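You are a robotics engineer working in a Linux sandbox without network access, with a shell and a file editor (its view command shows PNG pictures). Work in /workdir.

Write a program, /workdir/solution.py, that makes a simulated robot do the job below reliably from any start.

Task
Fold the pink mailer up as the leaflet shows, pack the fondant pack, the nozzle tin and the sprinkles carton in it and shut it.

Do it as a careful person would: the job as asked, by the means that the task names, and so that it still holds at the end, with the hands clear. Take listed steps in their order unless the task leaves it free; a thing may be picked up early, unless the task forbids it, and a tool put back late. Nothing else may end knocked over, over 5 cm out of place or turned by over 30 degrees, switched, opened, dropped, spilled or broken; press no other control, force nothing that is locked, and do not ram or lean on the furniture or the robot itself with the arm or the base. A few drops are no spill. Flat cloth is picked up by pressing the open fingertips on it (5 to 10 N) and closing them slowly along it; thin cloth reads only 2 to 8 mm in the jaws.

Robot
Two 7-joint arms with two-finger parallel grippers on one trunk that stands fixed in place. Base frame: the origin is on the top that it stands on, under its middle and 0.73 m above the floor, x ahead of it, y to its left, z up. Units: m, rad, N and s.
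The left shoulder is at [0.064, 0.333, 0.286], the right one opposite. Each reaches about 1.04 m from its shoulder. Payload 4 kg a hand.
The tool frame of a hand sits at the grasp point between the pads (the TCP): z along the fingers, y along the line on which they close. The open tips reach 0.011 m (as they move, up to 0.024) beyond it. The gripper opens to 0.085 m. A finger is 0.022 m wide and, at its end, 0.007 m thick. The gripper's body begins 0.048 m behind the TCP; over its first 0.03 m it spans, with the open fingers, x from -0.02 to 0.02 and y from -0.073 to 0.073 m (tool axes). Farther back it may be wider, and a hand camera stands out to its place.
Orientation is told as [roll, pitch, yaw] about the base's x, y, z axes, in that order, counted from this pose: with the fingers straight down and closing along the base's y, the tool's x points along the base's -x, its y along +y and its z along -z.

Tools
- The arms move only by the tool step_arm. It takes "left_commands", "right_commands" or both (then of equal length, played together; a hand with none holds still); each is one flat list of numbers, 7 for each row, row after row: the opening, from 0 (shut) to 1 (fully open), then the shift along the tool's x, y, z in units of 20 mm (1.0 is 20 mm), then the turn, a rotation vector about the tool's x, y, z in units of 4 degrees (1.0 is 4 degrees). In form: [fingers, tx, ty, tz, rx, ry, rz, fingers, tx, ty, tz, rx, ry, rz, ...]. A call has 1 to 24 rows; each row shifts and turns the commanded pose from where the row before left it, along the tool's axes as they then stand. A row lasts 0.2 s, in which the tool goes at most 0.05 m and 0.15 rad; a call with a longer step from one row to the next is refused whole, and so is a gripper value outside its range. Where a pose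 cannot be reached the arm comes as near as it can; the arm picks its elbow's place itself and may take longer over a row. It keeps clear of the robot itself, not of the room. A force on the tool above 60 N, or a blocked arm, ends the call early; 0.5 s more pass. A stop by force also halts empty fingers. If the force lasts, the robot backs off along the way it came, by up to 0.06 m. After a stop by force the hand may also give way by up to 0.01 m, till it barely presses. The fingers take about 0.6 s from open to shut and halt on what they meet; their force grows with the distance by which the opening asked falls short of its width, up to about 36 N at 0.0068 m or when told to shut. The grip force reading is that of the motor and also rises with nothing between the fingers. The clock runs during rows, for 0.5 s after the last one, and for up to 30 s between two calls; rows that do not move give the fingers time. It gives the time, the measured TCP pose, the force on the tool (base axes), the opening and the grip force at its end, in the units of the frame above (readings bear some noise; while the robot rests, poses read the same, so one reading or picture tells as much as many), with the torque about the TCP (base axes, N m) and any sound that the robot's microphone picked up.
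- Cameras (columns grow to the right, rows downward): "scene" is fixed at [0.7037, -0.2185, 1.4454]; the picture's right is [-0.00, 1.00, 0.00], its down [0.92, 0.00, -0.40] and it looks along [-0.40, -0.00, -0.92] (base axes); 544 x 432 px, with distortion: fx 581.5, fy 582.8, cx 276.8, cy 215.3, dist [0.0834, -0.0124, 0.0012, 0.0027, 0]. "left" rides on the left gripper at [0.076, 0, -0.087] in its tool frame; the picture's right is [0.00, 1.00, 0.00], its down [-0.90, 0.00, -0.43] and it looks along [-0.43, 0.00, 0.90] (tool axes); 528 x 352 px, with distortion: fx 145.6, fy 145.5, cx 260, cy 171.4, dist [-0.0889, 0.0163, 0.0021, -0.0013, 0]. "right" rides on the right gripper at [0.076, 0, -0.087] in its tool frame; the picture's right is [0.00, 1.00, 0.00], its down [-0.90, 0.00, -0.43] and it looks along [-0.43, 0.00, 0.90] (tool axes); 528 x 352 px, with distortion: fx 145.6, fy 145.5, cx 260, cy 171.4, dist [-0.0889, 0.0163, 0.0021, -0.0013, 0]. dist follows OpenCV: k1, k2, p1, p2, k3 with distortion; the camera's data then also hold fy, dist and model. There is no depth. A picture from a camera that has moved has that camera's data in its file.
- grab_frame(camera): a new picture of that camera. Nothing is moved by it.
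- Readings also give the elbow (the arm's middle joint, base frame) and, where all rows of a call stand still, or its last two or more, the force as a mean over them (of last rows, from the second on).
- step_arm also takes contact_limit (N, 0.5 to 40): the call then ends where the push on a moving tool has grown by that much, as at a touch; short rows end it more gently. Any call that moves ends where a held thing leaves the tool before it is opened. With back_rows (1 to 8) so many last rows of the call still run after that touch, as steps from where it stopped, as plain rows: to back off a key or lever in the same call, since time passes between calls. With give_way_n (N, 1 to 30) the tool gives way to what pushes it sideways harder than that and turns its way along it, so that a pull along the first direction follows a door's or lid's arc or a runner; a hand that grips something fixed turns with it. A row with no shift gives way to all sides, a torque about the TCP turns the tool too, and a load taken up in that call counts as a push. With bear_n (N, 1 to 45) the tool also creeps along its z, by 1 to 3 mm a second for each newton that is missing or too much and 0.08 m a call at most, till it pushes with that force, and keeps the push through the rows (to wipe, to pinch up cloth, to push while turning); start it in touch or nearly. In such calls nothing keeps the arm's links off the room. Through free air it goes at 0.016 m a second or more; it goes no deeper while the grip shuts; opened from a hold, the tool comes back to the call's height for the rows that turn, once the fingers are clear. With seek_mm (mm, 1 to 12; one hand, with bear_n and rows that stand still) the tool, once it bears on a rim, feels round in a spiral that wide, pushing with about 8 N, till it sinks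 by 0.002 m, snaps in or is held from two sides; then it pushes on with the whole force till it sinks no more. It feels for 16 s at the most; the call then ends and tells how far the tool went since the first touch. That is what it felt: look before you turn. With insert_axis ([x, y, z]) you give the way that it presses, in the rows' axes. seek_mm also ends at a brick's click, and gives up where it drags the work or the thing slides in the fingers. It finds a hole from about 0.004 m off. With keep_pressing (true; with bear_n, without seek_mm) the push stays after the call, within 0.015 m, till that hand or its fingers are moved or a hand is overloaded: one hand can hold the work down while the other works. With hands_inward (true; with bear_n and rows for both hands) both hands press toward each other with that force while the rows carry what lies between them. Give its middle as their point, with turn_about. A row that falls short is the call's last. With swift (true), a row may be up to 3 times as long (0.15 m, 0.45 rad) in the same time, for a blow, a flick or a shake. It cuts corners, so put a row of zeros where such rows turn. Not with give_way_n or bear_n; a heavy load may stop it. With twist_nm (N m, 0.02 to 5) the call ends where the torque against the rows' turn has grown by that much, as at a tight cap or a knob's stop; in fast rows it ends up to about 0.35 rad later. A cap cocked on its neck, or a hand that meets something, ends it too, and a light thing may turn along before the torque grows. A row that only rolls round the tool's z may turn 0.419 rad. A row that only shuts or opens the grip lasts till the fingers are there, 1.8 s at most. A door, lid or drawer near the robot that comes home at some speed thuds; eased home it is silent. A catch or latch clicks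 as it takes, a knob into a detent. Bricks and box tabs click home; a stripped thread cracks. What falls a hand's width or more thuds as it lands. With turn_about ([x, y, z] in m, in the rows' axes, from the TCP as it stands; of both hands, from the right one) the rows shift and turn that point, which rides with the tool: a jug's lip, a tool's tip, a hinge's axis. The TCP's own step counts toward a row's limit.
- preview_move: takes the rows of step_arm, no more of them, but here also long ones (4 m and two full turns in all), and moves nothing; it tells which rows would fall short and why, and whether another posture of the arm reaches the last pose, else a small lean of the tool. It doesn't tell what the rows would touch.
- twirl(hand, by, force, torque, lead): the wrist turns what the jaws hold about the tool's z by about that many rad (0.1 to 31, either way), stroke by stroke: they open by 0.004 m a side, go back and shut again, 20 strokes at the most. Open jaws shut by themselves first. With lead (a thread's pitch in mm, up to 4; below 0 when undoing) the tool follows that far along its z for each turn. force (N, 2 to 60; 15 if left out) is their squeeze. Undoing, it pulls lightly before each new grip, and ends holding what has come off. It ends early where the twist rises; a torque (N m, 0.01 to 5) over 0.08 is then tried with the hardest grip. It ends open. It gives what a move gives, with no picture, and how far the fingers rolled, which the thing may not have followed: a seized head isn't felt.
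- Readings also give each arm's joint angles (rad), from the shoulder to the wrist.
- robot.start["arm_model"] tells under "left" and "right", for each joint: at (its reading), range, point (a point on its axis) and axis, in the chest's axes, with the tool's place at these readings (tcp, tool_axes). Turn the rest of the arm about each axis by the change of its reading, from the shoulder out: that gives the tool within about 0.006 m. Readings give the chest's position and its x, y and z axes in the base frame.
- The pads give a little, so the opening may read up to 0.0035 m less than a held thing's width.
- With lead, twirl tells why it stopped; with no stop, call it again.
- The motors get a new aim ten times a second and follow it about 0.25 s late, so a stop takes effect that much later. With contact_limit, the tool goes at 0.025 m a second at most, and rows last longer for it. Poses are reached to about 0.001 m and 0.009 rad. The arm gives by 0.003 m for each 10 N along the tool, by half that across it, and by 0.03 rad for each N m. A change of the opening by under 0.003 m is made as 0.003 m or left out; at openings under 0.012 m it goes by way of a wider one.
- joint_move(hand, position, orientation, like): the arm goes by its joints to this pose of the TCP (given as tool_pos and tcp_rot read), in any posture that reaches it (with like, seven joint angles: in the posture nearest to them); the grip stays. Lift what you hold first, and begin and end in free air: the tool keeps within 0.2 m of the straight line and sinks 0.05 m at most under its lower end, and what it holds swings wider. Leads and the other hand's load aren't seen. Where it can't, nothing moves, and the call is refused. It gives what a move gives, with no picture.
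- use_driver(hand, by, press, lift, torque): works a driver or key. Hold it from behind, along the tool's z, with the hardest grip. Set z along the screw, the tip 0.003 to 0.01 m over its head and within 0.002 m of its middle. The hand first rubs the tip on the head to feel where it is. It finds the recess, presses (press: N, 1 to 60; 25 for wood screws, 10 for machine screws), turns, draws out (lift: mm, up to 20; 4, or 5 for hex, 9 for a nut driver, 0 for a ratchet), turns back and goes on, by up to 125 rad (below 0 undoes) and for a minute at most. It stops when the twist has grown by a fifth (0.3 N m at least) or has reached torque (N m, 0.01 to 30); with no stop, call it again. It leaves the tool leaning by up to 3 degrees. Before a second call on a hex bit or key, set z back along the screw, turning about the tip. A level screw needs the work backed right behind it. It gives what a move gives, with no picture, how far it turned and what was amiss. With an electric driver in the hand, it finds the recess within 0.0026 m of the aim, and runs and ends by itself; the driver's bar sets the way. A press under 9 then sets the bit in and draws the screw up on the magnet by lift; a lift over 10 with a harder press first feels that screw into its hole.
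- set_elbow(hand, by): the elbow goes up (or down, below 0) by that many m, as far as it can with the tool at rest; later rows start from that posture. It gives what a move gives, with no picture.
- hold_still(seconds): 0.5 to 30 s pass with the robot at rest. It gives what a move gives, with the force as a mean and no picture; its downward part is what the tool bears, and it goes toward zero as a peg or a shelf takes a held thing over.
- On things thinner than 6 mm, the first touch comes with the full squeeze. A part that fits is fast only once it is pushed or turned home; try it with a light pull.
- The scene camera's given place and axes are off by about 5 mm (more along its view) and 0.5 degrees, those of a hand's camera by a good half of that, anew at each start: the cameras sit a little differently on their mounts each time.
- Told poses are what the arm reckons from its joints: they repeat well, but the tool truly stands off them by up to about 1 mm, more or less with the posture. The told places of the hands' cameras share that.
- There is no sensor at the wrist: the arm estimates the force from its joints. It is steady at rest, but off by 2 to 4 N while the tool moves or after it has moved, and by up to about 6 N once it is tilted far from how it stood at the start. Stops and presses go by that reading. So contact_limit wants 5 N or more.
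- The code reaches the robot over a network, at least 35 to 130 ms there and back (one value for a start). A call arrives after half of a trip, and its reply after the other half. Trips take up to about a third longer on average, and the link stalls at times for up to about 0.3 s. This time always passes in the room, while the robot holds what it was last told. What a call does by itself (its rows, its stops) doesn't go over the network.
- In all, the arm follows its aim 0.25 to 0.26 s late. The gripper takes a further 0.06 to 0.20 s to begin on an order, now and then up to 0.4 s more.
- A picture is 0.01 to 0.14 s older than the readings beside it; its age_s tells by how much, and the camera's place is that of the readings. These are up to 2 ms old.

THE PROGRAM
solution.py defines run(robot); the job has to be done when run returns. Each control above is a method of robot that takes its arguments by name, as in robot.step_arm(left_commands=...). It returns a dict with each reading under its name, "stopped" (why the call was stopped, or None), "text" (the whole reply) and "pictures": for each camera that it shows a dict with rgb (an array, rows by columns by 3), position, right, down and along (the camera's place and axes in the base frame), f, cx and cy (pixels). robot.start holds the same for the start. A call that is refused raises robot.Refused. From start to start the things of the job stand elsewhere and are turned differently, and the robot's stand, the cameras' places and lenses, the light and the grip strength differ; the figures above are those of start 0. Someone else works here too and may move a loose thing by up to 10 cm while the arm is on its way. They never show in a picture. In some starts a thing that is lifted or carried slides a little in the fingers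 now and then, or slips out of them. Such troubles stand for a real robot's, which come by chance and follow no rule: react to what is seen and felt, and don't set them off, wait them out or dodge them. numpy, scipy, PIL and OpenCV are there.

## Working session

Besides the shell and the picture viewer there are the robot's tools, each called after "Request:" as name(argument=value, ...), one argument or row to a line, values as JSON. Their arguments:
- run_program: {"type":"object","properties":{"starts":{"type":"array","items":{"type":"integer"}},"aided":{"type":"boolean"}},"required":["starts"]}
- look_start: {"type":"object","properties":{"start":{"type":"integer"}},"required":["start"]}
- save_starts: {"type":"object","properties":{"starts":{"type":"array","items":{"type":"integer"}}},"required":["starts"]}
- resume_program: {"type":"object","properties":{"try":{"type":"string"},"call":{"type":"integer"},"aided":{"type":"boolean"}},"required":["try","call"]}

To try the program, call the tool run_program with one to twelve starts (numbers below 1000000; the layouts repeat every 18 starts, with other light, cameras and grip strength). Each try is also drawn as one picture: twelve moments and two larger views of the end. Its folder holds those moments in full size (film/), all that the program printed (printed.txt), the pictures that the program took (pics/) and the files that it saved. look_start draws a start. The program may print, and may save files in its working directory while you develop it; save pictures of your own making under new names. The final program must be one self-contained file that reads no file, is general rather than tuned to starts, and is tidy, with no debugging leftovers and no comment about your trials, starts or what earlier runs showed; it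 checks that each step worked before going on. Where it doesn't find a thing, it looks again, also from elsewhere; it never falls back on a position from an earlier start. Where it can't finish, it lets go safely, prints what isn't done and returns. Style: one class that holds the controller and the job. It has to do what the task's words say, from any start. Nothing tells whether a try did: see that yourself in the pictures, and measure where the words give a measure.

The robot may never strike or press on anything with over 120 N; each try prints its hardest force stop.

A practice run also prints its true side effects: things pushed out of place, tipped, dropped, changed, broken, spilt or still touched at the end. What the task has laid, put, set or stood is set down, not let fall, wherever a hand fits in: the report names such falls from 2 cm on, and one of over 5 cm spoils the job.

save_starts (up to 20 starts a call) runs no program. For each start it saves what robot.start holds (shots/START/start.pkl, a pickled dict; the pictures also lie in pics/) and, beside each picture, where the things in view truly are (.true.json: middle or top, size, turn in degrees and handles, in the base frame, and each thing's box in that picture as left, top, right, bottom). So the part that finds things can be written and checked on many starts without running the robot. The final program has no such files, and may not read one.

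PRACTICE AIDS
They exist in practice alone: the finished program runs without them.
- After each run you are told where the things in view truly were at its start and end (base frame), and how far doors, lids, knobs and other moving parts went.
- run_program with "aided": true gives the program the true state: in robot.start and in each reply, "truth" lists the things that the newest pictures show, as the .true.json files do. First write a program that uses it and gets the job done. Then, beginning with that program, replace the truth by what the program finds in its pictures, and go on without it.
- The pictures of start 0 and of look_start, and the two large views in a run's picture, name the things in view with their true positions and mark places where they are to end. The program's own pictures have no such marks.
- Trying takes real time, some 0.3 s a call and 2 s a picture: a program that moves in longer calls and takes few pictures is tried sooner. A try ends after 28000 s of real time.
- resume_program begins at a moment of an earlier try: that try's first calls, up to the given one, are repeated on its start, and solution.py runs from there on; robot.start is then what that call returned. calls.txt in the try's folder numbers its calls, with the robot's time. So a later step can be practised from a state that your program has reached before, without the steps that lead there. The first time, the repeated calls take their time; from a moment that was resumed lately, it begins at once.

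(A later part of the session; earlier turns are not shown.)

Request:
run_program(
  starts=[140,141,142,143,144,145,146,147,148,149,150,151],
)

```text
start 140: the program ran to its end; ended at 850 s after 526 calls; force stops 0; side effects: none; picture: runs/084_start140/film.png
truly, at the start (base frame, m): pink mailer middle [0.242, -0.063, 0.002], turned 74.0 degrees; fondant pack middle [0.194, -0.414, 0.012], turned 39.0 degrees; pink mailer inside top [0.239, -0.062, 0.003], turned 74.0 degrees; nozzle tin middle [0.212, 0.267, 0.011], turned -98.0 degrees; sprinkles carton middle [-0.002, 0.147, 0.013], turned -27.0 degrees; pink mailer right front ear middle [0.358, 0.033, 0.002], turned to -0.0 degrees (shut 90.0, open 0.0); pink mailer left front ear middle [0.288, -0.207, 0.002], turned to -0.0 degrees (shut 90.0, open 0.0); pink mailer right inner wall middle [0.297, 0.126, 0.002], turned to 0.0 degrees (shut 90.0, open 0.0); pink mailer right wall top middle [0.288, 0.095, 0.002], turned to 0.0 degrees (shut 90.0, open 0.0); pink mailer right outer wall middle [0.279, 0.064, 0.002], turned to -0.0 degrees (shut 90.0, open 0.0); pink mailer front wall middle [0.324, -0.087, 0.002], turned to 0.0 degrees (shut 90.0, open 0.0); pink mailer left outer wall middle [0.205, -0.191, 0.002], turned to -0.0 degrees (shut 90.0, open 0.0); pink mailer left wall top middle [0.196, -0.222, 0.002], turned to 0.0 degrees (shut 90.0, open 0.0); pink mailer left inner wall middle [0.188, -0.252, 0.002], turned to 0.0 degrees (shut 90.0, open 0.0); pink mailer right back ear middle [0.196, 0.08, 0.002], turned to 0.0 degrees (shut 90.0, open 0.0); pink mailer back wall middle [0.16, -0.039, 0.002], turned to -0.0 degrees (shut 90.0, open 0.0)
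truly, at the end (base frame, m): pink mailer left wall top middle [0.166, -0.191, 0.059], turned to 92.8 degrees (shut 90.0, open 0.0); pink mailer left outer wall middle [0.166, -0.194, 0.031], turned to 89.6 degrees (shut 90.0, open 0.0); pink mailer left lid wing middle [0.166, -0.183, 0.037], turned to 88.3 degrees (shut 90.0, open 0.0); pink mailer left inner wall middle [0.166, -0.187, 0.031], turned to 87.1 degrees (shut 90.0, open 0.0); pink mailer front wall middle [0.224, -0.091, 0.03], turned to 89.2 degrees (shut 90.0, open 0.0); pink mailer tuck flap middle [0.221, -0.091, 0.031], turned to 89.5 degrees (shut 90.0, open 0.0); pink mailer lid middle [0.167, -0.091, 0.058], turned to 90.1 degrees (shut 90.0, open 0.0); pink mailer back wall middle [0.111, -0.09, 0.031], turned to 91.2 degrees (shut 90.0, open 0.0); pink mailer right wall top middle [0.168, 0.01, 0.059], turned to 91.5 degrees (shut 90.0, open 0.0); pink mailer right outer wall middle [0.168, 0.013, 0.031], turned to 89.5 degrees (shut 90.0, open 0.0); pink mailer right lid wing middle [0.168, 0.002, 0.037], turned to 88.2 degrees (shut 90.0, open 0.0)
truly, parts that move: pink mailer right front ear turns from 90 (shut) to 0 (open) degrees: -0 at the start, -0.9 to 151.7 on the way, 89.5 at the end; pink mailer left front ear turns from 90 (shut) to 0 (open) degrees: -0 at the start, -12.6 to 150.7 on the way, 89.5 at the end; pink mailer right inner wall turns from 90 (shut) to 0 (open) degrees: 0 at the start, 0 to 154.3 on the way, 88.5 at the end; pink mailer right wall top turns from 90 (shut) to 0 (open) degrees: 0 at the start, 0 to 93.9 on the way, 91.5 at the end; pink mailer right outer wall turns from 90 (shut) to 0 (open) degrees: -0 at the start, -0.1 to 90.5 on the way, 89.5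 at the end; pink mailer front wall turns from 90 (shut) to 0 (open) degrees: 0 at the start, 0 to 140.8 on the way, 89.2 at the end; pink mailer left outer wall turns from 90 (shut) to 0 (open) degrees: -0 at the start, -0.1 to 90.6 on the way, 89.6 at the end; pink mailer left wall top turns from 90 (shut) to 0 (open) degrees: 0 at the start, 0 to 95 on the way, 92.8 at the end
Trouble while moving the nozzle tin aside: the nozzle tin is not where it was.
The mailer is folded, packed and shut.

start 141: the program ran to its end; ended at 820 s after 518 calls; force stops 0; side effects: none; picture: runs/084_start141/film.png
truly, at the start (base frame, m): pink mailer middle [0.172, -0.134, 0.002], turned 80.0 degrees; fondant pack middle [0.253, -0.387, 0.012], turned -146.0 degrees; pink mailer inside top [0.168, -0.133, 0.003], turned 80.0 degrees; nozzle tin middle [0.128, 0.203, 0.011], turned -65.0 degrees; sprinkles carton middle [0.231, 0.184, 0.013], turned 69.0 degrees; pink mailer right front ear middle [0.276, -0.025, 0.002], turned to -0.0 degrees (shut 90.0, open 0.0); pink mailer left front ear middle [0.234, -0.271, 0.002], turned to -0.0 degrees (shut 90.0, open 0.0); pink mailer right inner wall middle [0.206, 0.06, 0.002], turned to 0.0 degrees (shut 90.0, open 0.0); pink mailer right wall top middle [0.2, 0.029, 0.002], turned to 0.0 degrees (shut 90.0, open 0.0); pink mailer right outer wall middle [0.195, -0.003, 0.002], turned to -0.0 degrees (shut 90.0, open 0.0); pink mailer front wall middle [0.256, -0.148, 0.002], turned to 0.0 degrees (shut 90.0, open 0.0); pink mailer left outer wall middle [0.15, -0.264, 0.002], turned to -0.0 degrees (shut 90.0, open 0.0); pink mailer left wall top middle [0.144, -0.296, 0.002], turned to 0.0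 degrees (shut 90.0, open 0.0); pink mailer left inner wall middle [0.139, -0.328, 0.002], turned to 0.0 degrees (shut 90.0, open 0.0); pink mailer right back ear middle [0.11, 0.003, 0.002], turned to 0.0 degrees (shut 90.0, open 0.0)
truly, at the end (base frame, m): pink mailer left wall top middle [0.17, -0.189, 0.06], turned to 90.6 degrees (shut 90.0, open 0.0); pink mailer left outer wall middle [0.17, -0.192, 0.031], turned to 89.5 degrees (shut 90.0, open 0.0); pink mailer left lid wing middle [0.17, -0.182, 0.037], turned to 88.2 degrees (shut 90.0, open 0.0); pink mailer left inner wall middle [0.17, -0.186, 0.031], turned to 89.4 degrees (shut 90.0, open 0.0); pink mailer front wall middle [0.228, -0.09, 0.03], turned to 89.5 degrees (shut 90.0, open 0.0); pink mailer tuck flap middle [0.225, -0.09, 0.032], turned to 89.4 degrees (shut 90.0, open 0.0); pink mailer lid middle [0.171, -0.089, 0.058], turned to 90.2 degrees (shut 90.0, open 0.0); pink mailer right wall top middle [0.173, 0.011, 0.06], turned to 89.8 degrees (shut 90.0, open 0.0); pink mailer right outer wall middle [0.173, 0.015, 0.031], turned to 89.6 degrees (shut 90.0, open 0.0); pink mailer right lid wing middle [0.173, 0.004, 0.037], turned to 87.7 degrees (shut 90.0, open 0.0)
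truly, parts that move: pink mailer right front ear turns from 90 (shut) to 0 (open) degrees: -0 at the start, -1 to 150.5 on the way, 89.5 at the end; pink mailer left front ear turns from 90 (shut) to 0 (open) degrees: -0 at the start, -9.2 to 152.4 on the way, 89.5 at the end; pink mailer right inner wall turns from 90 (shut) to 0 (open) degrees: 0 at the start, 0 to 154.3 on the way, 90.6 at the end; pink mailer right wall top turns from 90 (shut) to 0 (open) degrees: 0 at the start, 0 to 94 on the way, 89.8 at the end; pink mailer right outer wall turns from 90 (shut) to 0 (open) degrees: -0 at the start, -0.1 to 90.6 on the way, 89.6 at the end; pink mailer front wall turns from 90 (shut) to 0 (open) degrees: 0 at the start, 0 to 139.2 on the way, 89.5 at the end; pink mailer left outer wall turns from 90 (shut) to 0 (open) degrees: -0 at the start, -0.1 to 90.6 on the way, 89.5 at the end; pink mailer left wall top turns from 90 (shut) to 0 (open) degrees: 0 at the start, -0.1 to 95 on the way, 90.6 at the end
The mailer is folded, packed and shut.

start 142: the program ran to its end; ended at 801 s after 517 calls; force stops 0; side effects: none; picture: runs/084_start142/film.png
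truly, at the start (base frame, m): pink mailer middle [0.206, -0.105, 0.002], turned 100.0 degrees; fondant pack middle [0.231, -0.495, 0.012], turned 49.0 degrees; pink mailer inside top [0.202, -0.105, 0.003], turned 100.0 degrees; nozzle tin middle [0.033, 0.204, 0.011], turned -58.0 degrees; sprinkles carton middle [0.288, 0.183, 0.013], turned 27.0 degrees; pink mailer right front ear middle [0.267, 0.033, 0.002], turned to -0.0 degrees (shut 90.0, open 0.0); pink mailer front wall middle [0.29, -0.09, 0.002], turned to 0.0 degrees (shut 90.0, open 0.0); pink mailer right outer wall middle [0.182, 0.026, 0.002], turned to -0.0 degrees (shut 90.0, open 0.0); pink mailer right wall top middle [0.177, 0.058, 0.002], turned to 0.0 degrees (shut 90.0, open 0.0); pink mailer right inner wall middle [0.171, 0.089, 0.002], turned to 0.0 degrees (shut 90.0, open 0.0); pink mailer left front ear middle [0.31, -0.213, 0.002], turned to -0.0 degrees (shut 90.0, open 0.0); pink mailer right back ear middle [0.101, 0.003, 0.002], turned to 0.0 degrees (shut 90.0, open 0.0); pink mailer left inner wall middle [0.24, -0.298, 0.002], turned to 0.0 degrees (shut 90.0, open 0.0); pink mailer back wall middle [0.121, -0.12, 0.002], turned to -0.0 degrees (shut 90.0, open 0.0); pink mailer left outer wall middle [0.229, -0.235, 0.002], turned to -0.0 degrees (shut 90.0, open 0.0); pink mailer left wall top middle [0.234, -0.267, 0.002], turned to 0.0 degrees (shut 90.0, open 0.0)
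truly, at the end (base frame, m): pink mailer left wall top middle [0.172, -0.192, 0.059], turned to 91.2 degrees (shut 90.0, open 0.0); pink mailer left outer wall middle [0.172, -0.195, 0.031], turned to 89.5 degrees (shut 90.0, open 0.0); pink mailer left lid wing middle [0.171, -0.184, 0.036], turned to 88.5 degrees (shut 90.0, open 0.0); pink mailer left inner wall middle [0.172, -0.188, 0.031], turned to 88.4 degrees (shut 90.0, open 0.0); pink mailer front wall middle [0.229, -0.092, 0.03], turned to 89.7 degrees (shut 90.0, open 0.0); pink mailer lid middle [0.172, -0.092, 0.058], turned to 91.1 degrees (shut 90.0, open 0.0); pink mailer back wall middle [0.116, -0.091, 0.031], turned to 90.8 degrees (shut 90.0, open 0.0); pink mailer right wall top middle [0.173, 0.008, 0.059], turned to 91.1 degrees (shut 90.0, open 0.0); pink mailer right outer wall middle [0.173, 0.012, 0.031], turned to 89.5 degrees (shut 90.0, open 0.0); pink mailer right inner wall middle [0.173, 0.005, 0.031], turned to 88.8 degrees (shut 90.0, open 0.0)
truly, parts that move: pink mailer right front ear turns from 90 (shut) to 0 (open) degrees: -0 at the start, -11.7 to 151.5 on the way, 89.5 at the end; pink mailer front wall turns from 90 (shut) to 0 (open) degrees: 0 at the start, 0 to 140.5 on the way, 89.7 at the end; pink mailer right outer wall turns from 90 (shut) to 0 (open) degrees: -0 at the start, -0.1 to 90.5 on the way, 89.5 at the end; pink mailer right wall top turns from 90 (shut) to 0 (open) degrees: 0 at the start, 0 to 94.1 on the way, 91.1 at the end; pink mailer right inner wall turns from 90 (shut) to 0 (open) degrees: 0 at the start, 0 to 154.4 on the way, 88.8 at the end; pink mailer left front ear turns from 90 (shut) to 0 (open) degrees: -0 at the start, -0.8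 to 150.7 on the way, 89.5 at the end; pink mailer right back ear turns from 90 (shut) to 0 (open) degrees: 0 at the start, 0 to 149.7 on the way, 89.5 at the end; pink mailer left inner wall turns from 90 (shut) to 0 (open) degrees: 0 at the start, -0.2 to 154.4 on the way, 88.4 at the end
The mailer is folded, packed and shut.

start 143: the program ran to its end; ended at 849 s after 519 calls; force stops 0; side effects: none; picture: runs/084_start143/film.png
truly, at the start (base frame, m): pink mailer middle [0.253, -0.153, 0.002], turned 80.0 degrees; fondant pack middle [0.082, -0.568, 0.012], turned -22.0 degrees; pink mailer inside top [0.249, -0.152, 0.003], turned 80.0 degrees; nozzle tin middle [0.193, 0.161, 0.011], turned -140.0 degrees; sprinkles carton middle [0.089, 0.131, 0.013], turned -6.0 degrees; pink mailer right front ear middle [0.358, -0.045, 0.002], turned to -0.0 degrees (shut 90.0, open 0.0); pink mailer right wall top middle [0.282, 0.009, 0.002], turned to 0.0 degrees (shut 90.0, open 0.0); pink mailer right outer wall middle [0.276, -0.023, 0.002], turned to -0.0 degrees (shut 90.0, open 0.0); pink mailer right inner wall middle [0.288, 0.04, 0.002], turned to 0.0 degrees (shut 90.0, open 0.0); pink mailer front wall middle [0.337, -0.168, 0.002], turned to 0.0 degrees (shut 90.0, open 0.0); pink mailer right back ear middle [0.192, -0.015, 0.002], turned to 0.0 degrees (shut 90.0, open 0.0); pink mailer left front ear middle [0.314, -0.291, 0.002], turned to -0.0 degrees (shut 90.0, open 0.0); pink mailer back wall middle [0.169, -0.138, 0.002], turned to -0.0 degrees (shut 90.0, open 0.0); pink mailer left inner wall middle [0.218, -0.347, 0.002], turned to 0.0 degrees (shut 90.0, open 0.0); pink mailer left wall top middle [0.224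, -0.315, 0.002], turned to 0.0 degrees (shut 90.0, open 0.0); pink mailer right lid wing middle [0.105, -0.011, 0.002], turned to 0.0 degrees (shut 90.0, open 0.0)
truly, at the end (base frame, m): pink mailer left wall top middle [0.166, -0.192, 0.06], turned to 90.9 degrees (shut 90.0, open 0.0); pink mailer left outer wall middle [0.166, -0.195, 0.031], turned to 89.5 degrees (shut 90.0, open 0.0); pink mailer left lid wing middle [0.166, -0.184, 0.036], turned to 88.2 degrees (shut 90.0, open 0.0); pink mailer left inner wall middle [0.166, -0.188, 0.031], turned to 89.1 degrees (shut 90.0, open 0.0); pink mailer front wall middle [0.223, -0.092, 0.03], turned to 89.1 degrees (shut 90.0, open 0.0); pink mailer lid middle [0.166, -0.091, 0.057], turned to 90.9 degrees (shut 90.0, open 0.0); pink mailer back wall middle [0.11, -0.091, 0.031], turned to 91.3 degrees (shut 90.0, open 0.0); pink mailer right wall top middle [0.166, 0.009, 0.06], turned to 90.8 degrees (shut 90.0, open 0.0); pink mailer right outer wall middle [0.166, 0.012, 0.031], turned to 89.6 degrees (shut 90.0, open 0.0); pink mailer right inner wall middle [0.166, 0.005, 0.031], turned to 89.3 degrees (shut 90.0, open 0.0)
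truly, parts that move: pink mailer right front ear turns from 90 (shut) to 0 (open) degrees: -0 at the start, -0.8 to 150.5 on the way, 89.5 at the end; pink mailer right wall top turns from 90 (shut) to 0 (open) degrees: 0 at the start, 0 to 94.1 on the way, 90.8 at the end; pink mailer right outer wall turns from 90 (shut) to 0 (open) degrees: -0 at the start, -0.1 to 90.5 on the way, 89.6 at the end; pink mailer right inner wall turns from 90 (shut) to 0 (open) degrees: 0 at the start, 0 to 154.4 on the way, 89.3 at the end; pink mailer front wall turns from 90 (shut) to 0 (open) degrees: 0 at the start, 0 to 140.3 on the way, 89.1 at the end; pink mailer right back ear turns from 90 (shut) to 0 (open) degrees: 0 at the start, 0 to 149.9 on the way, 89.5 at the end; pink mailer left front ear turns from 90 (shut) to 0 (open) degrees: -0 at the start, -11.3 to 151.3 on the way, 89.5 at the end; pink mailer back wall turns from 90 (shut) to 0 (open) degrees: -0 at the start, -0.1 to 91.3 on the way, 91.3 at the end
The mailer is folded, packed and shut.

start 144: the program ran to its end; ended at 935 s after 584 calls; force stops 0; side effects: none; picture: runs/084_start144/film.png
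truly, at the start (base frame, m): pink mailer middle [0.159, -0.081, 0.002], turned 68.0 degrees; fondant pack middle [0.109, -0.622, 0.012], turned -168.0 degrees; pink mailer inside top [0.155, -0.08, 0.003], turned 68.0 degrees; nozzle tin middle [0.305, 0.212, 0.011], turned 64.0 degrees; sprinkles carton middle [0.006, 0.182, 0.013], turned -155.0 degrees; pink mailer right front ear middle [0.284, 0.002, 0.002], turned to -0.0 degrees (shut 90.0, open 0.0); pink mailer right wall top middle [0.221, 0.071, 0.002], turned to 0.0 degrees (shut 90.0, open 0.0); pink mailer right outer wall middle [0.209, 0.041, 0.002], turned to -0.0 degrees (shut 90.0, open 0.0); pink mailer front wall middle [0.238, -0.114, 0.002], turned to 0.0 degrees (shut 90.0, open 0.0); pink mailer right inner wall middle [0.233, 0.101, 0.002], turned to 0.0 degrees (shut 90.0, open 0.0); pink mailer right back ear middle [0.128, 0.066, 0.002], turned to 0.0 degrees (shut 90.0, open 0.0); pink mailer left front ear middle [0.19, -0.229, 0.002], turned to -0.0 degrees (shut 90.0, open 0.0); pink mailer back wall middle [0.08, -0.049, 0.002], turned to -0.0 degrees (shut 90.0, open 0.0); pink mailer left outer wall middle [0.109, -0.204, 0.002], turned to -0.0 degrees (shut 90.0, open 0.0); pink mailer right lid wing middle [0.044, 0.088, 0.002], turned to 0.0 degrees (shut 90.0, open 0.0); pink mailer left wall top middle [0.097, -0.234, 0.002], turned to 0.0 degrees (shut 90.0, open 0.0)
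truly, at the end (base frame, m): pink mailer middle [0.169, -0.091, 0.002], turned 90.0 degrees; pink mailer left wall top middle [0.168, -0.191, 0.059], turned to 91.5 degrees (shut 90.0, open 0.0); pink mailer left outer wall middle [0.168, -0.195, 0.031], turned to 89.5 degrees (shut 90.0, open 0.0); pink mailer left lid wing middle [0.168, -0.184, 0.038], turned to 88.4 degrees (shut 90.0, open 0.0); pink mailer left inner wall middle [0.168, -0.188, 0.031], turned to 88.3 degrees (shut 90.0, open 0.0); pink mailer tuck flap middle [0.222, -0.091, 0.033], turned to 90.4 degrees (shut 90.0, open 0.0); pink mailer front wall middle [0.225, -0.091, 0.03], turned to 89.3 degrees (shut 90.0, open 0.0); pink mailer lid middle [0.168, -0.091, 0.059], turned to 89.2 degrees (shut 90.0, open 0.0); pink mailer back wall middle [0.113, -0.091, 0.031], turned to 91.1 degrees (shut 90.0, open 0.0); pink mailer right wall top middle [0.169, 0.009, 0.06], turned to 90.9 degrees (shut 90.0, open 0.0); pink mailer right outer wall middle [0.169, 0.012, 0.031], turned to 89.5 degrees (shut 90.0, open 0.0); pink mailer right inner wall middle [0.169, 0.006, 0.031], turned to 89.0 degrees (shut 90.0, open 0.0); pink mailer right lid wing middle [0.17, 0.002, 0.038], turned to 88.2 degrees (shut 90.0, open 0.0)
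truly, parts that move: pink mailer right front ear turns from 90 (shut) to 0 (open) degrees: -0 at the start, -0.8 to 149.9 on the way, 89.5 at the end; pink mailer right wall top turns from 90 (shut) to 0 (open) degrees: 0 at the start, 0 to 94 on the way, 90.9 at the end; pink mailer right outer wall turns from 90 (shut) to 0 (open) degrees: -0 at the start, -0.1 to 90.5 on the way, 89.5 at the end; pink mailer front wall turns from 90 (shut) to 0 (open) degrees: 0 at the start, 0 to 140.2 on the way, 89.3 at the end; pink mailer right inner wall turns from 90 (shut) to 0 (open) degrees: 0 at the start, 0 to 154.4 on the way, 89 at the end; pink mailer right back ear turns from 90 (shut) to 0 (open) degrees: 0 at the start, 0 to 148.3 on the way, 89.5 at the end; pink mailer left front ear turns from 90 (shut) to 0 (open) degrees: -0 at the start, -11.1 to 151.9 on the way, 89.5 at the end; pink mailer back wall turns from 90 (shut) to 0 (open) degrees: -0 at the start, -0 to 91.3 on the way, 91.1 at the end
Trouble while creasing the flaps of an end: the fold ('inner', 1) rests at -6 degrees.
Trouble while packing the fondant pack: stopped in row 1 (right hand): the held thing left the tool; the commanded pose is now the measured one.
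The mailer is folded, packed and shut.

start 145: the program ran to its end; ended at 879 s after 540 calls; force stops 0; side effects: none; picture: runs/084_start145/film.png
truly, at the start (base frame, m): pink mailer middle [0.18, -0.076, 0.002], turned 121.0 degrees; fondant pack middle [0.189, -0.457, 0.012], turned -60.0 degrees; pink mailer inside top [0.177, -0.078, 0.003], turned 121.0 degrees; nozzle tin middle [0.237, 0.309, 0.011], turned 133.0 degrees; sprinkles carton middle [0.215, 0.18, 0.013], turned 107.0 degrees; pink mailer left inner wall middle [0.281, -0.244, 0.002], turned to 0.0 degrees (shut 90.0, open 0.0); pink mailer left wall top middle [0.265, -0.217, 0.002], turned to 0.0 degrees (shut 90.0, open 0.0); pink mailer left front ear middle [0.317, -0.139, 0.002], turned to -0.0 degrees (shut 90.0, open 0.0); pink mailer left outer wall middle [0.248, -0.189, 0.002], turned to -0.0 degrees (shut 90.0, open 0.0); pink mailer front wall middle [0.253, -0.032, 0.002], turned to 0.0 degrees (shut 90.0, open 0.0); pink mailer left back ear middle [0.172, -0.226, 0.002], turned to 0.0 degrees (shut 90.0, open 0.0); pink mailer right front ear middle [0.188, 0.075, 0.002], turned to -0.0 degrees (shut 90.0, open 0.0)
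truly, at the end (base frame, m): pink mailer left wall top middle [0.166, -0.191, 0.059], turned to 91.1 degrees (shut 90.0, open 0.0); pink mailer left outer wall middle [0.166, -0.194, 0.031], turned to 89.6 degrees (shut 90.0, open 0.0); pink mailer left lid wing middle [0.166, -0.183, 0.038], turned to 87.7 degrees (shut 90.0, open 0.0); pink mailer left inner wall middle [0.166, -0.187, 0.031], turned to 89.3 degrees (shut 90.0, open 0.0); pink mailer front wall middle [0.224, -0.091, 0.03], turned to 89.5 degrees (shut 90.0, open 0.0); pink mailer tuck flap middle [0.221, -0.091, 0.033], turned to 89.9 degrees (shut 90.0, open 0.0); pink mailer lid middle [0.167, -0.091, 0.059], turned to 89.7 degrees (shut 90.0, open 0.0); pink mailer back wall middle [0.111, -0.09, 0.031], turned to 90.8 degrees (shut 90.0, open 0.0); pink mailer right wall top middle [0.169, 0.01, 0.059], turned to 91.0 degrees (shut 90.0, open 0.0); pink mailer right outer wall middle [0.169, 0.013, 0.031], turned to 89.6 degrees (shut 90.0, open 0.0); pink mailer right inner wall middle [0.169, 0.006, 0.031], turned to 89.5 degrees (shut 90.0, open 0.0); pink mailer right lid wing middle [0.169, 0.002, 0.038], turned to 87.7 degrees (shut 90.0, open 0.0)
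truly, parts that move: pink mailer left inner wall turns from 90 (shut) to 0 (open) degrees: 0 at the start, 0 to 154.4 on the way, 89.3 at the end; pink mailer left wall top turns from 90 (shut) to 0 (open) degrees: 0 at the start, 0 to 95.1 on the way, 91.1 at the end; pink mailer left front ear turns from 90 (shut) to 0 (open) degrees: -0 at the start, -0.5 to 151.7 on the way, 89.5 at the end; pink mailer left outer wall turns from 90 (shut) to 0 (open) degrees: -0 at the start, -0.1 to 90.6 on the way, 89.6 at the end; pink mailer front wall turns from 90 (shut) to 0 (open) degrees: 0 at the start, 0 to 141.1 on the way, 89.5 at the end; pink mailer left back ear turns from 90 (shut) to 0 (open) degrees: 0 at the start, 0 to 150.7 on the way, 89.5 at the end; pink mailer right front ear turns from 90 (shut) to 0 (open) degrees: -0 at the start, -13 to 152.9 on the way, 89.5 at the end; pink mailer left lid wing turns from 90 (shut) to 0 (open) degrees: 0 at the start, -0.5 to 93.4 on the way, 87.7 at the end
Trouble while locking the first end: the fold back rests at 42 degrees.
The mailer is folded, packed and shut.

start 146: the program ran to its end; ended at 848 s after 541 calls; force stops 1, the hardest at 60 N; side effects: none; picture: runs/084_start146/film.png
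truly, at the start (base frame, m): pink mailer middle [0.237, -0.083, 0.002], turned 91.0 degrees; fondant pack middle [0.224, -0.478, 0.012], turned 23.0 degrees; pink mailer inside top [0.233, -0.083, 0.003], turned 91.0 degrees; nozzle tin middle [0.321, 0.142, 0.011], turned -121.0 degrees; sprinkles carton middle [0.111, 0.137, 0.013], turned -138.0 degrees; pink mailer right front ear middle [0.318, 0.044, 0.002], turned to -0.0 degrees (shut 90.0, open 0.0); pink mailer front wall middle [0.322, -0.081, 0.002], turned to 0.0 degrees (shut 90.0, open 0.0); pink mailer right outer wall middle [0.234, 0.05, 0.002], turned to -0.0 degrees (shut 90.0, open 0.0); pink mailer right wall top middle [0.233, 0.082, 0.002], turned to 0.0 degrees (shut 90.0, open 0.0); pink mailer right inner wall middle [0.233, 0.114, 0.002], turned to 0.0 degrees (shut 90.0, open 0.0); pink mailer left front ear middle [0.324, -0.206, 0.002], turned to -0.0 degrees (shut 90.0, open 0.0); pink mailer right back ear middle [0.15, 0.04, 0.002], turned to 0.0 degrees (shut 90.0, open 0.0); pink mailer back wall middle [0.151, -0.085, 0.002], turned to -0.0 degrees (shut 90.0, open 0.0); pink mailer left inner wall middle [0.242, -0.279, 0.002], turned to 0.0 degrees (shut 90.0, open 0.0); pink mailer left outer wall middle [0.24, -0.215, 0.002], turned to -0.0 degrees (shut 90.0, open 0.0); pink mailer left wall top middle [0.241, -0.247, 0.002], turned to 0.0 degrees (shut 90.0, open 0.0)
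truly, at the end (base frame, m): pink mailer left wall top middle [0.169, -0.192, 0.059], turned to 91.8 degrees (shut 90.0, open 0.0); pink mailer left outer wall middle [0.169, -0.195, 0.031], turned to 89.5 degrees (shut 90.0, open 0.0); pink mailer left lid wing middle [0.168, -0.184, 0.038], turned to 88.4 degrees (shut 90.0, open 0.0); pink mailer left inner wall middle [0.169, -0.188, 0.031], turned to 88.0 degrees (shut 90.0, open 0.0); pink mailer front wall middle [0.226, -0.092, 0.03], turned to 89.8 degrees (shut 90.0, open 0.0); pink mailer tuck flap middle [0.223, -0.092, 0.032], turned to 89.4 degrees (shut 90.0, open 0.0); pink mailer lid middle [0.169, -0.092, 0.059], turned to 90.2 degrees (shut 90.0, open 0.0); pink mailer right wall top middle [0.17, 0.008, 0.059], turned to 91.2 degrees (shut 90.0, open 0.0); pink mailer right outer wall middle [0.17, 0.012, 0.031], turned to 89.5 degrees (shut 90.0, open 0.0); pink mailer right lid wing middle [0.17, 0.001, 0.038], turned to 88.2 degrees (shut 90.0, open 0.0)
truly, parts that move: pink mailer right front ear turns from 90 (shut) to 0 (open) degrees: -0 at the start, -10.3 to 152.6 on the way, 89.5 at the end; pink mailer front wall turns from 90 (shut) to 0 (open) degrees: 0 at the start, 0 to 139.8 on the way, 89.8 at the end; pink mailer right outer wall turns from 90 (shut) to 0 (open) degrees: -0 at the start, -0.1 to 90.5 on the way, 89.5 at the end; pink mailer right wall top turns from 90 (shut) to 0 (open) degrees: 0 at the start, -1.8 to 94.1 on the way, 91.2 at the end; pink mailer right inner wall turns from 90 (shut) to 0 (open) degrees: 0 at the start, 0 to 154.4 on the way, 88.7 at the end; pink mailer left front ear turns from 90 (shut) to 0 (open) degrees: -0 at the start, -0.7 to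 152 on the way, 89.5 at the end; pink mailer right back ear turns from 90 (shut) to 0 (open) degrees: 0 at the start, 0 to 152 on the way, 89.5 at the end; pink mailer back wall turns from 90 (shut) to 0 (open) degrees: -0 at the start, -0.1 to 91.3 on the way, 90.6 at the end
Trouble while creasing the flaps of an end: stopped in row 4 (left hand): the force on the tool passed its limit at 60 N (the readings are from after the stop); the commanded pose is now the measured one.
The mailer is folded, packed and shut.

start 147: the program ran to its end; ended at 855 s after 523 calls; force stops 0; side effects: none; picture: runs/084_start147/film.png
truly, at the start (base frame, m): pink mailer middle [0.179, -0.123, 0.002], turned 102.0 degrees; fondant pack middle [0.156, -0.602, 0.012], turned 102.0 degrees; pink mailer inside top [0.175, -0.124, 0.003], turned 102.0 degrees; nozzle tin middle [0.275, 0.118, 0.011], turned 114.0 degrees; sprinkles carton middle [0.036, 0.175, 0.013], turned 50.0 degrees; pink mailer front wall middle [0.262, -0.105, 0.002], turned to 0.0 degrees (shut 90.0, open 0.0); pink mailer right front ear middle [0.235, 0.017, 0.002], turned to -0.0 degrees (shut 90.0, open 0.0)
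truly, at the end (base frame, m): pink mailer left wall top middle [0.168, -0.191, 0.059], turned to 92.2 degrees (shut 90.0, open 0.0); pink mailer left outer wall middle [0.168, -0.194, 0.031], turned to 89.6 degrees (shut 90.0, open 0.0); pink mailer left lid wing middle [0.168, -0.184, 0.037], turned to 88.2 degrees (shut 90.0, open 0.0); pink mailer left inner wall middle [0.168, -0.188, 0.031], turned to 87.8 degrees (shut 90.0, open 0.0); pink mailer front wall middle [0.227, -0.092, 0.03], turned to 89.4 degrees (shut 90.0, open 0.0); pink mailer tuck flap middle [0.224, -0.092, 0.031], turned to 89.0 degrees (shut 90.0, open 0.0); pink mailer lid middle [0.169, -0.091, 0.058], turned to 90.6 degrees (shut 90.0, open 0.0); pink mailer right wall top middle [0.172, 0.009, 0.059], turned to 91.2 degrees (shut 90.0, open 0.0); pink mailer right outer wall middle [0.172, 0.013, 0.031], turned to 89.6 degrees (shut 90.0, open 0.0); pink mailer right inner wall middle [0.172, 0.006, 0.031], turned to 89.2 degrees (shut 90.0, open 0.0)
truly, parts that move: pink mailer front wall turns from 90 (shut) to 0 (open) degrees: 0 at the start, 0 to 140.4 on the way, 89.4 at the end; pink mailer right front ear turns from 90 (shut) to 0 (open) degrees: -0 at the start, -11.5 to 153 on the way, 89.5 at the end; pink mailer left inner wall turns from 90 (shut) to 0 (open) degrees: 0 at the start, -0.2 to 154.3 on the way, 87.8 at the end; pink mailer left front ear turns from 90 (shut) to 0 (open) degrees: -0 at the start, -6.6 to 152.3 on the way, 89.5 at the end; pink mailer left wall top turns from 90 (shut) to 0 (open) degrees: 0 at the start, -0.2 to 95.1 on the way, 92.2 at the end; pink mailer left outer wall turns from 90 (shut) to 0 (open) degrees: -0 at the start, -0.1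 to 90.6 on the way, 89.6 at the end; pink mailer left back ear turns from 90 (shut) to 0 (open) degrees: 0 at the start, 0 to 150 on the way, 89.5 at the end; pink mailer right inner wall turns from 90 (shut) to 0 (open) degrees: 0 at the start, 0 to 154.3 on the way, 89.2 at the end
The mailer is folded, packed and shut.

start 148: the program ran to its end; ended at 785 s after 500 calls; force stops 0; side effects: none; picture: runs/084_start148/film.png
truly, at the start (base frame, m): pink mailer middle [0.198, -0.138, 0.002], turned 90.0 degrees; fondant pack middle [0.22, -0.449, 0.012], turned -144.0 degrees; pink mailer inside top [0.194, -0.138, 0.003], turned 90.0 degrees; nozzle tin middle [0.185, 0.181, 0.011], turned -123.0 degrees; sprinkles carton middle [0.206, 0.336, 0.013], turned -178.0 degrees; pink mailer left front ear middle [0.282, -0.263, 0.002], turned to -0.0 degrees (shut 90.0, open 0.0); pink mailer front wall middle [0.283, -0.138, 0.002], turned to 0.0 degrees (shut 90.0, open 0.0); pink mailer left wall top middle [0.198, -0.303, 0.002], turned to 0.0 degrees (shut 90.0, open 0.0); pink mailer left inner wall middle [0.198, -0.335, 0.002], turned to 0.0 degrees (shut 90.0, open 0.0); pink mailer left outer wall middle [0.198, -0.271, 0.002], turned to -0.0 degrees (shut 90.0, open 0.0); pink mailer right front ear middle [0.282, -0.014, 0.002], turned to -0.0 degrees (shut 90.0, open 0.0)
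truly, at the end (base frame, m): pink mailer left wall top middle [0.169, -0.19, 0.059], turned to 91.8 degrees (shut 90.0, open 0.0); pink mailer left outer wall middle [0.169, -0.193, 0.031], turned to 89.6 degrees (shut 90.0, open 0.0); pink mailer left lid wing middle [0.17, -0.182, 0.037], turned to 88.2 degrees (shut 90.0, open 0.0); pink mailer left inner wall middle [0.169, -0.186, 0.031], turned to 88.1 degrees (shut 90.0, open 0.0); pink mailer front wall middle [0.227, -0.09, 0.03], turned to 89.2 degrees (shut 90.0, open 0.0); pink mailer tuck flap middle [0.224, -0.09, 0.032], turned to 89.9 degrees (shut 90.0, open 0.0); pink mailer lid middle [0.169, -0.09, 0.059], turned to 89.7 degrees (shut 90.0, open 0.0); pink mailer back wall middle [0.114, -0.09, 0.031], turned to 91.2 degrees (shut 90.0, open 0.0); pink mailer right wall top middle [0.17, 0.01, 0.06], turned to 91.0 degrees (shut 90.0, open 0.0); pink mailer right outer wall middle [0.17, 0.014, 0.031], turned to 89.6 degrees (shut 90.0, open 0.0); pink mailer right inner wall middle [0.17, 0.007, 0.031], turned to 89.1 degrees (shut 90.0, open 0.0); pink mailer right lid wing middle [0.17, 0.003, 0.037], turned to 88.1 degrees (shut 90.0, open 0.0)
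truly, parts that move: pink mailer left front ear turns from 90 (shut) to 0 (open) degrees: -0 at the start, -0.7 to 150.8 on the way, 89.5 at the end; pink mailer front wall turns from 90 (shut) to 0 (open) degrees: 0 at the start, 0 to 140.3 on the way, 89.2 at the end; pink mailer left wall top turns from 90 (shut) to 0 (open) degrees: 0 at the start, -0.1 to 95 on the way, 91.8 at the end; pink mailer left inner wall turns from 90 (shut) to 0 (open) degrees: 0 at the start, -0.1 to 154.4 on the way, 88.1 at the end; pink mailer left outer wall turns from 90 (shut) to 0 (open) degrees: -0 at the start, -0.1 to 90.6 on the way, 89.6 at the end; pink mailer right front ear turns from 90 (shut) to 0 (open) degrees: -0 at the start, -11.3 to 151.9 on the way, 89.5 at the end; pink mailer right inner wall turns from 90 (shut) to 0 (open) degrees: 0 at the start, 0 to 154.3 on the way, 89.1 at the end; pink mailer left back ear turns from 90 (shut) to 0 (open) degrees: 0 at the start, 0 to 149.7 on the way, 89.5 at the end
Trouble while moving the nozzle tin aside: the nozzle tin is not where it was.
Trouble while moving the nozzle tin aside: the nozzle tin is not where it was.
The mailer is folded, packed and shut.

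start 149: the program ran to its end; ended at 912 s after 570 calls; force stops 0; side effects: none; picture: runs/084_start149/film.png
truly, at the start (base frame, m): pink mailer middle [0.169, 0.113, 0.002], turned -80.0 degrees; fondant pack middle [0.0, 0.55, 0.012], turned -140.0 degrees; pink mailer inside top [0.173, 0.113, 0.003], turned -80.0 degrees; nozzle tin middle [0.107, -0.192, 0.011], turned 125.0 degrees; sprinkles carton middle [0.282, -0.186, 0.013], turned 33.0 degrees; leaflet middle [0.482, 0.548, 0.133], turned -92.0 degrees; pink mailer right lid wing middle [0.357, 0.031, 0.002], turned to 0.0 degrees (shut 90.0, open 0.0); pink mailer lid middle [0.336, 0.143, 0.002], turned to -0.0 degrees (shut 90.0, open 0.0); pink mailer tuck flap middle [0.415, 0.157, 0.002], turned to -0.0 degrees (shut 90.0, open 0.0); pink mailer right back ear middle [0.274, 0.005, 0.002], turned to 0.0 degrees (shut 90.0, open 0.0); pink mailer back wall middle [0.253, 0.128, 0.002], turned to -0.0 degrees (shut 90.0, open 0.0); pink mailer right outer wall middle [0.192, -0.018, 0.002], turned to -0.0 degrees (shut 90.0, open 0.0); pink mailer left lid wing middle [0.316, 0.254, 0.002], turned to 0.0 degrees (shut 90.0, open 0.0); pink mailer right wall top middle [0.198, -0.05, 0.002], turned to 0.0 degrees (shut 90.0, open 0.0); pink mailer right inner wall middle [0.204, -0.081, 0.002], turned to 0.0 degrees (shut 90.0, open 0.0); pink mailer left back ear middle [0.23, 0.25, 0.002], turned to 0.0 degrees (shut 90.0, open 0.0)
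truly, at the end (base frame, m): pink mailer left wall top middle [0.168, -0.192, 0.059], turned to 91.4 degrees (shut 90.0, open 0.0); leaflet middle [0.482, 0.548, 0.133], turned -92.0 degrees; pink mailer left outer wall middle [0.168, -0.195, 0.031], turned to 89.5 degrees (shut 90.0, open 0.0); pink mailer left lid wing middle [0.168, -0.185, 0.038], turned to 88.4 degrees (shut 90.0, open 0.0); pink mailer tuck flap middle [0.22, -0.091, 0.034], turned to 90.9 degrees (shut 90.0, open 0.0); pink mailer front wall middle [0.223, -0.091, 0.03], turned to 89.2 degrees (shut 90.0, open 0.0); pink mailer lid middle [0.166, -0.092, 0.06], turned to 88.7 degrees (shut 90.0, open 0.0); pink mailer back wall middle [0.11, -0.093, 0.031], turned to 91.2 degrees (shut 90.0, open 0.0); pink mailer right wall top middle [0.165, 0.008, 0.06], turned to 90.2 degrees (shut 90.0, open 0.0); pink mailer right outer wall middle [0.165, 0.012, 0.031], turned to 89.5 degrees (shut 90.0, open 0.0); pink mailer right lid wing middle [0.166, 0.001, 0.038], turned to 88.2 degrees (shut 90.0, open 0.0); pink mailer right inner wall middle [0.165, 0.005, 0.031], turned to 89.7 degrees (shut 90.0, open 0.0)
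truly, parts that move: pink mailer right lid wing turns from 90 (shut) to 0 (open) degrees: 0 at the start, -0.3 to 94.6 on the way, 88.2 at the end; pink mailer lid turns from 90 (shut) to 0 (open) degrees: -0 at the start, -0.2 to 88.7 on the way, 88.7 at the end; pink mailer tuck flap turns from 90 (shut) to 0 (open) degrees: -0 at the start, -0 to 114.4 on the way, 90.9 at the end; pink mailer right back ear turns from 90 (shut) to 0 (open) degrees: 0 at the start, 0 to 150.8 on the way, 89.5 at the end; pink mailer back wall turns from 90 (shut) to 0 (open) degrees: -0 at the start, -0 to 91.3 on the way, 91.2 at the end; pink mailer right outer wall turns from 90 (shut) to 0 (open) degrees: -0 at the start, -0.1 to 90.5 on the way, 89.5 at the end; pink mailer left lid wing turns from 90 (shut) to 0 (open) degrees: 0 at the start, 0 to 93.6 on the way, 88.4 at the end; pink mailer right wall top turns from 90 (shut) to 0 (open) degrees: 0 at the start, 0 to 94.1 on the way, 90.2 at the end
Trouble while moving the sprinkles carton aside: the sprinkles carton is not where it was.
Trouble while moving the sprinkles carton aside: the sprinkles carton is not where it was.
Trouble while folding the front wall: the fold front rests at 0 degrees.
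The mailer is folded, packed and shut.

start 150: the program ran to its end; ended at 890 s after 570 calls; force stops 0; side effects: none; picture: runs/084_start150/film.png
truly, at the start (base frame, m): pink mailer middle [0.184, 0.091, 0.002], turned -82.0 degrees; fondant pack middle [0.296, 0.324, 0.012], turned 84.0 degrees; pink mailer inside top [0.188, 0.091, 0.003], turned -82.0 degrees; nozzle tin middle [0.014, -0.106, 0.011], turned -70.0 degrees; sprinkles carton middle [0.142, -0.21, 0.013], turned 62.0 degrees; pink mailer right lid wing middle [0.368, 0.001, 0.002], turned to 0.0 degrees (shut 90.0, open 0.0); pink mailer left lid wing middle [0.337, 0.226, 0.002], turned to 0.0 degrees (shut 90.0, open 0.0); pink mailer right back ear middle [0.284, -0.022, 0.002], turned to 0.0 degrees (shut 90.0, open 0.0); pink mailer left back ear middle [0.25, 0.226, 0.002], turned to 0.0 degrees (shut 90.0, open 0.0); pink mailer tuck flap middle [0.431, 0.124, 0.002], turned to -0.0 degrees (shut 90.0, open 0.0); pink mailer lid middle [0.352, 0.114, 0.002], turned to -0.0 degrees (shut 90.0, open 0.0); leaflet middle [0.507, 0.492, 0.133], turned -88.0 degrees; pink mailer right wall top middle [0.206, -0.073, 0.002], turned to 0.0 degrees (shut 90.0, open 0.0); pink mailer right outer wall middle [0.202, -0.041, 0.002], turned to -0.0 degrees (shut 90.0, open 0.0); pink mailer back wall middle [0.269, 0.102, 0.002], turned to -0.0 degrees (shut 90.0, open 0.0); pink mailer right inner wall middle [0.21, -0.104, 0.002], turned to 0.0 degrees (shut 90.0, open 0.0)
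truly, at the end (base frame, m): leaflet middle [0.507, 0.492, 0.133], turned -88.0 degrees; pink mailer left wall top middle [0.168, -0.192, 0.059], turned to 92.4 degrees (shut 90.0, open 0.0); pink mailer left outer wall middle [0.168, -0.195, 0.031], turned to 89.6 degrees (shut 90.0, open 0.0); pink mailer left lid wing middle [0.168, -0.184, 0.037], turned to 88.2 degrees (shut 90.0, open 0.0); pink mailer left inner wall middle [0.168, -0.188, 0.031], turned to 87.5 degrees (shut 90.0, open 0.0); pink mailer front wall middle [0.226, -0.092, 0.03], turned to 89.3 degrees (shut 90.0, open 0.0); pink mailer lid middle [0.168, -0.091, 0.058], turned to 90.7 degrees (shut 90.0, open 0.0); pink mailer back wall middle [0.113, -0.091, 0.031], turned to 91.1 degrees (shut 90.0, open 0.0); pink mailer right wall top middle [0.169, 0.009, 0.059], turned to 91.3 degrees (shut 90.0, open 0.0); pink mailer right outer wall middle [0.169, 0.012, 0.031], turned to 89.6 degrees (shut 90.0, open 0.0); pink mailer right inner wall middle [0.169, 0.005, 0.031], turned to 88.9 degrees (shut 90.0, open 0.0)
truly, parts that move: pink mailer right lid wing turns from 90 (shut) to 0 (open) degrees: 0 at the start, -0.2 to 93.2 on the way, 88 at the end; pink mailer left lid wing turns from 90 (shut) to 0 (open) degrees: 0 at the start, 0 to 94.6 on the way, 88.2 at the end; pink mailer right back ear turns from 90 (shut) to 0 (open) degrees: 0 at the start, 0 to 150.2 on the way, 89.5 at the end; pink mailer left back ear turns from 90 (shut) to 0 (open) degrees: 0 at the start, 0 to 149.3 on the way, 89.5 at the end; pink mailer tuck flap turns from 90 (shut) to 0 (open) degrees: -0 at the start, -0 to 113.2 on the way, 88.9 at the end; pink mailer lid turns from 90 (shut) to 0 (open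) degrees: -0 at the start, -0.2 to 90.7 on the way, 90.7 at the end; pink mailer right wall top turns from 90 (shut) to 0 (open) degrees: 0 at the start, 0 to 94.1 on the way, 91.3 at the end; pink mailer right outer wall turns from 90 (shut) to 0 (open) degrees: -0 at the start, -0.1 to 90.5 on the way, 89.6 at the end
Trouble while packing the fondant pack: the fondant pack is not where it was.
The mailer is folded, packed and shut.

start 151: the program ran to its end; ended at 887 s after 560 calls; force stops 0; side effects: none; picture: runs/084_start151/film.png
truly, at the start (base frame, m): pink mailer middle [0.271, -0.071, 0.002], turned 91.0 degrees; fondant pack middle [0.239, -0.417, 0.012], turned -7.0 degrees; pink mailer inside top [0.267, -0.071, 0.003], turned 91.0 degrees; nozzle tin middle [0.232, 0.281, 0.011], turned 65.0 degrees; sprinkles carton middle [0.003, 0.222, 0.013], turned -18.0 degrees; pink mailer right front ear middle [0.354, 0.055, 0.002], turned to -0.0 degrees (shut 90.0, open 0.0); pink mailer left front ear middle [0.356, -0.195, 0.002], turned to -0.0 degrees (shut 90.0, open 0.0); pink mailer right inner wall middle [0.269, 0.126, 0.002], turned to 0.0 degrees (shut 90.0, open 0.0); pink mailer front wall middle [0.356, -0.07, 0.002], turned to -0.0 degrees (shut 90.0, open 0.0); pink mailer right wall top middle [0.27, 0.094, 0.002], turned to 0.0 degrees (shut 90.0, open 0.0); pink mailer left outer wall middle [0.272, -0.203, 0.002], turned to -0.0 degrees (shut 90.0, open 0.0); pink mailer left wall top middle [0.273, -0.235, 0.002], turned to 0.0 degrees (shut 90.0, open 0.0); pink mailer right outer wall middle [0.27, 0.062, 0.002], turned to 0.0 degrees (shut 90.0, open 0.0); pink mailer left inner wall middle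 [0.273, -0.267, 0.002], turned to 0.0 degrees (shut 90.0, open 0.0); pink mailer left back ear middle [0.188, -0.196, 0.002], turned to 0.0 degrees (shut 90.0, open 0.0); pink mailer back wall middle [0.185, -0.071, 0.002], turned to -0.0 degrees (shut 90.0, open 0.0)
truly, at the end (base frame, m): pink mailer left wall top middle [0.165, -0.191, 0.059], turned to 92.2 degrees (shut 90.0, open 0.0); pink mailer left outer wall middle [0.165, -0.194, 0.031], turned to 89.5 degrees (shut 90.0, open 0.0); pink mailer left lid wing middle [0.165, -0.183, 0.037], turned to 88.5 degrees (shut 90.0, open 0.0); pink mailer left inner wall middle [0.165, -0.187, 0.031], turned to 87.5 degrees (shut 90.0, open 0.0); pink mailer front wall middle [0.223, -0.091, 0.03], turned to 89.2 degrees (shut 90.0, open 0.0); pink mailer lid middle [0.166, -0.091, 0.058], turned to 89.9 degrees (shut 90.0, open 0.0); pink mailer right wall top middle [0.167, 0.01, 0.06], turned to 91.0 degrees (shut 90.0, open 0.0); pink mailer right outer wall middle [0.167, 0.013, 0.031], turned to 89.5 degrees (shut 90.0, open 0.0); pink mailer right lid wing middle [0.167, 0.002, 0.037], turned to 88.4 degrees (shut 90.0, open 0.0)
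truly, parts that move: pink mailer right front ear turns from 90 (shut) to 0 (open) degrees: -0 at the start, -12.3 to 150.2 on the way, 89.5 at the end; pink mailer left front ear turns from 90 (shut) to 0 (open) degrees: -0 at the start, -0.7 to 150.8 on the way, 89.5 at the end; pink mailer right inner wall turns from 90 (shut) to 0 (open) degrees: 0 at the start, 0 to 154.3 on the way, 88.7 at the end; pink mailer front wall turns from 90 (shut) to 0 (open) degrees: -0 at the start, -0 to 140.7 on the way, 89.2 at the end; pink mailer right wall top turns from 90 (shut) to 0 (open) degrees: 0 at the start, 0 to 94.1 on the way, 91 at the end; pink mailer left outer wall turns from 90 (shut) to 0 (open) degrees: -0 at the start, -0.1 to 90.6 on the way, 89.5 at the end; pink mailer left wall top turns from 90 (shut) to 0 (open) degrees: 0 at the start, -0.1 to 95 on the way, 92.2 at the end; pink mailer right outer wall turns from 90 (shut) to 0 (open) degrees: 0 at the start, -0.1 to 90.5 on the way, 89.5 at the end
Trouble while creasing the flaps of an end: the fold ('inner', 1) rests at -7 degrees.
Trouble while packing the fondant pack: the fondant pack is not where it was.
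Trouble while packing the fondant pack: the fondant pack is not where it was.
The mailer is folded, packed and shut.
```

```bash
cd /workdir; ls runs/084_start140/film runs/084_start140/pics | head -24; ls runs/084_start140/pics | wc -l; ls runs/084_start140/pics | tail -40 | tr '\n' ' '; cat runs/084_start140/pics/$(ls runs/084_start140/pics | grep json | tail -1) | head -30
```

```text
runs/084_start140/film:
00_0s.png
01_58s.png
02_105s.png
03_159s.png
04_238s.png
05_329s.png
06_413s.png
07_518s.png
08_589s.png
09_662s.png
10_769s.png
11_850s.png

runs/084_start140/pics:
000_left.json
000_left.png
000_right.json
000_right.png
000_scene.json
000_scene.png
002_left.json
002_left.png
003_right.json
246
470_right.json 470_right.png 471_scene.json 471_scene.png 475_left.json 475_left.png 476_right.json 476_right.png 489_left.json 489_left.png 491_left.json 491_left.png 497_left.json 497_left.png 498_right.json 498_right.png 506_left.json 506_left.png 510_left.json 510_left.png 511_right.json 511_right.png 531_left.json 531_left.png 532_right.json 532_right.png 533_scene.json 533_scene.png 564_left.json 564_left.png 565_right.json 565_right.png 566_scene.json 566_scene.png 569_left.json 569_left.png 570_right.json 570_right.png 571_scene.json 571_scene.png {"position": [0.5263, 0.1627, 1.3829], "right": [-0.556, 0.8312, 0.0], "down": [0.7741, 0.5177, -0.3644], "along": [-0.3029, -0.2026, -0.9313], "f": 581.5, "cx": 276.8, "cy": 215.3, "fy": 582.8, "dist": [0.0834, -0.0124, 0.0012, 0.0027, 0], "model": "radial", "age_s": 0.047}
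```

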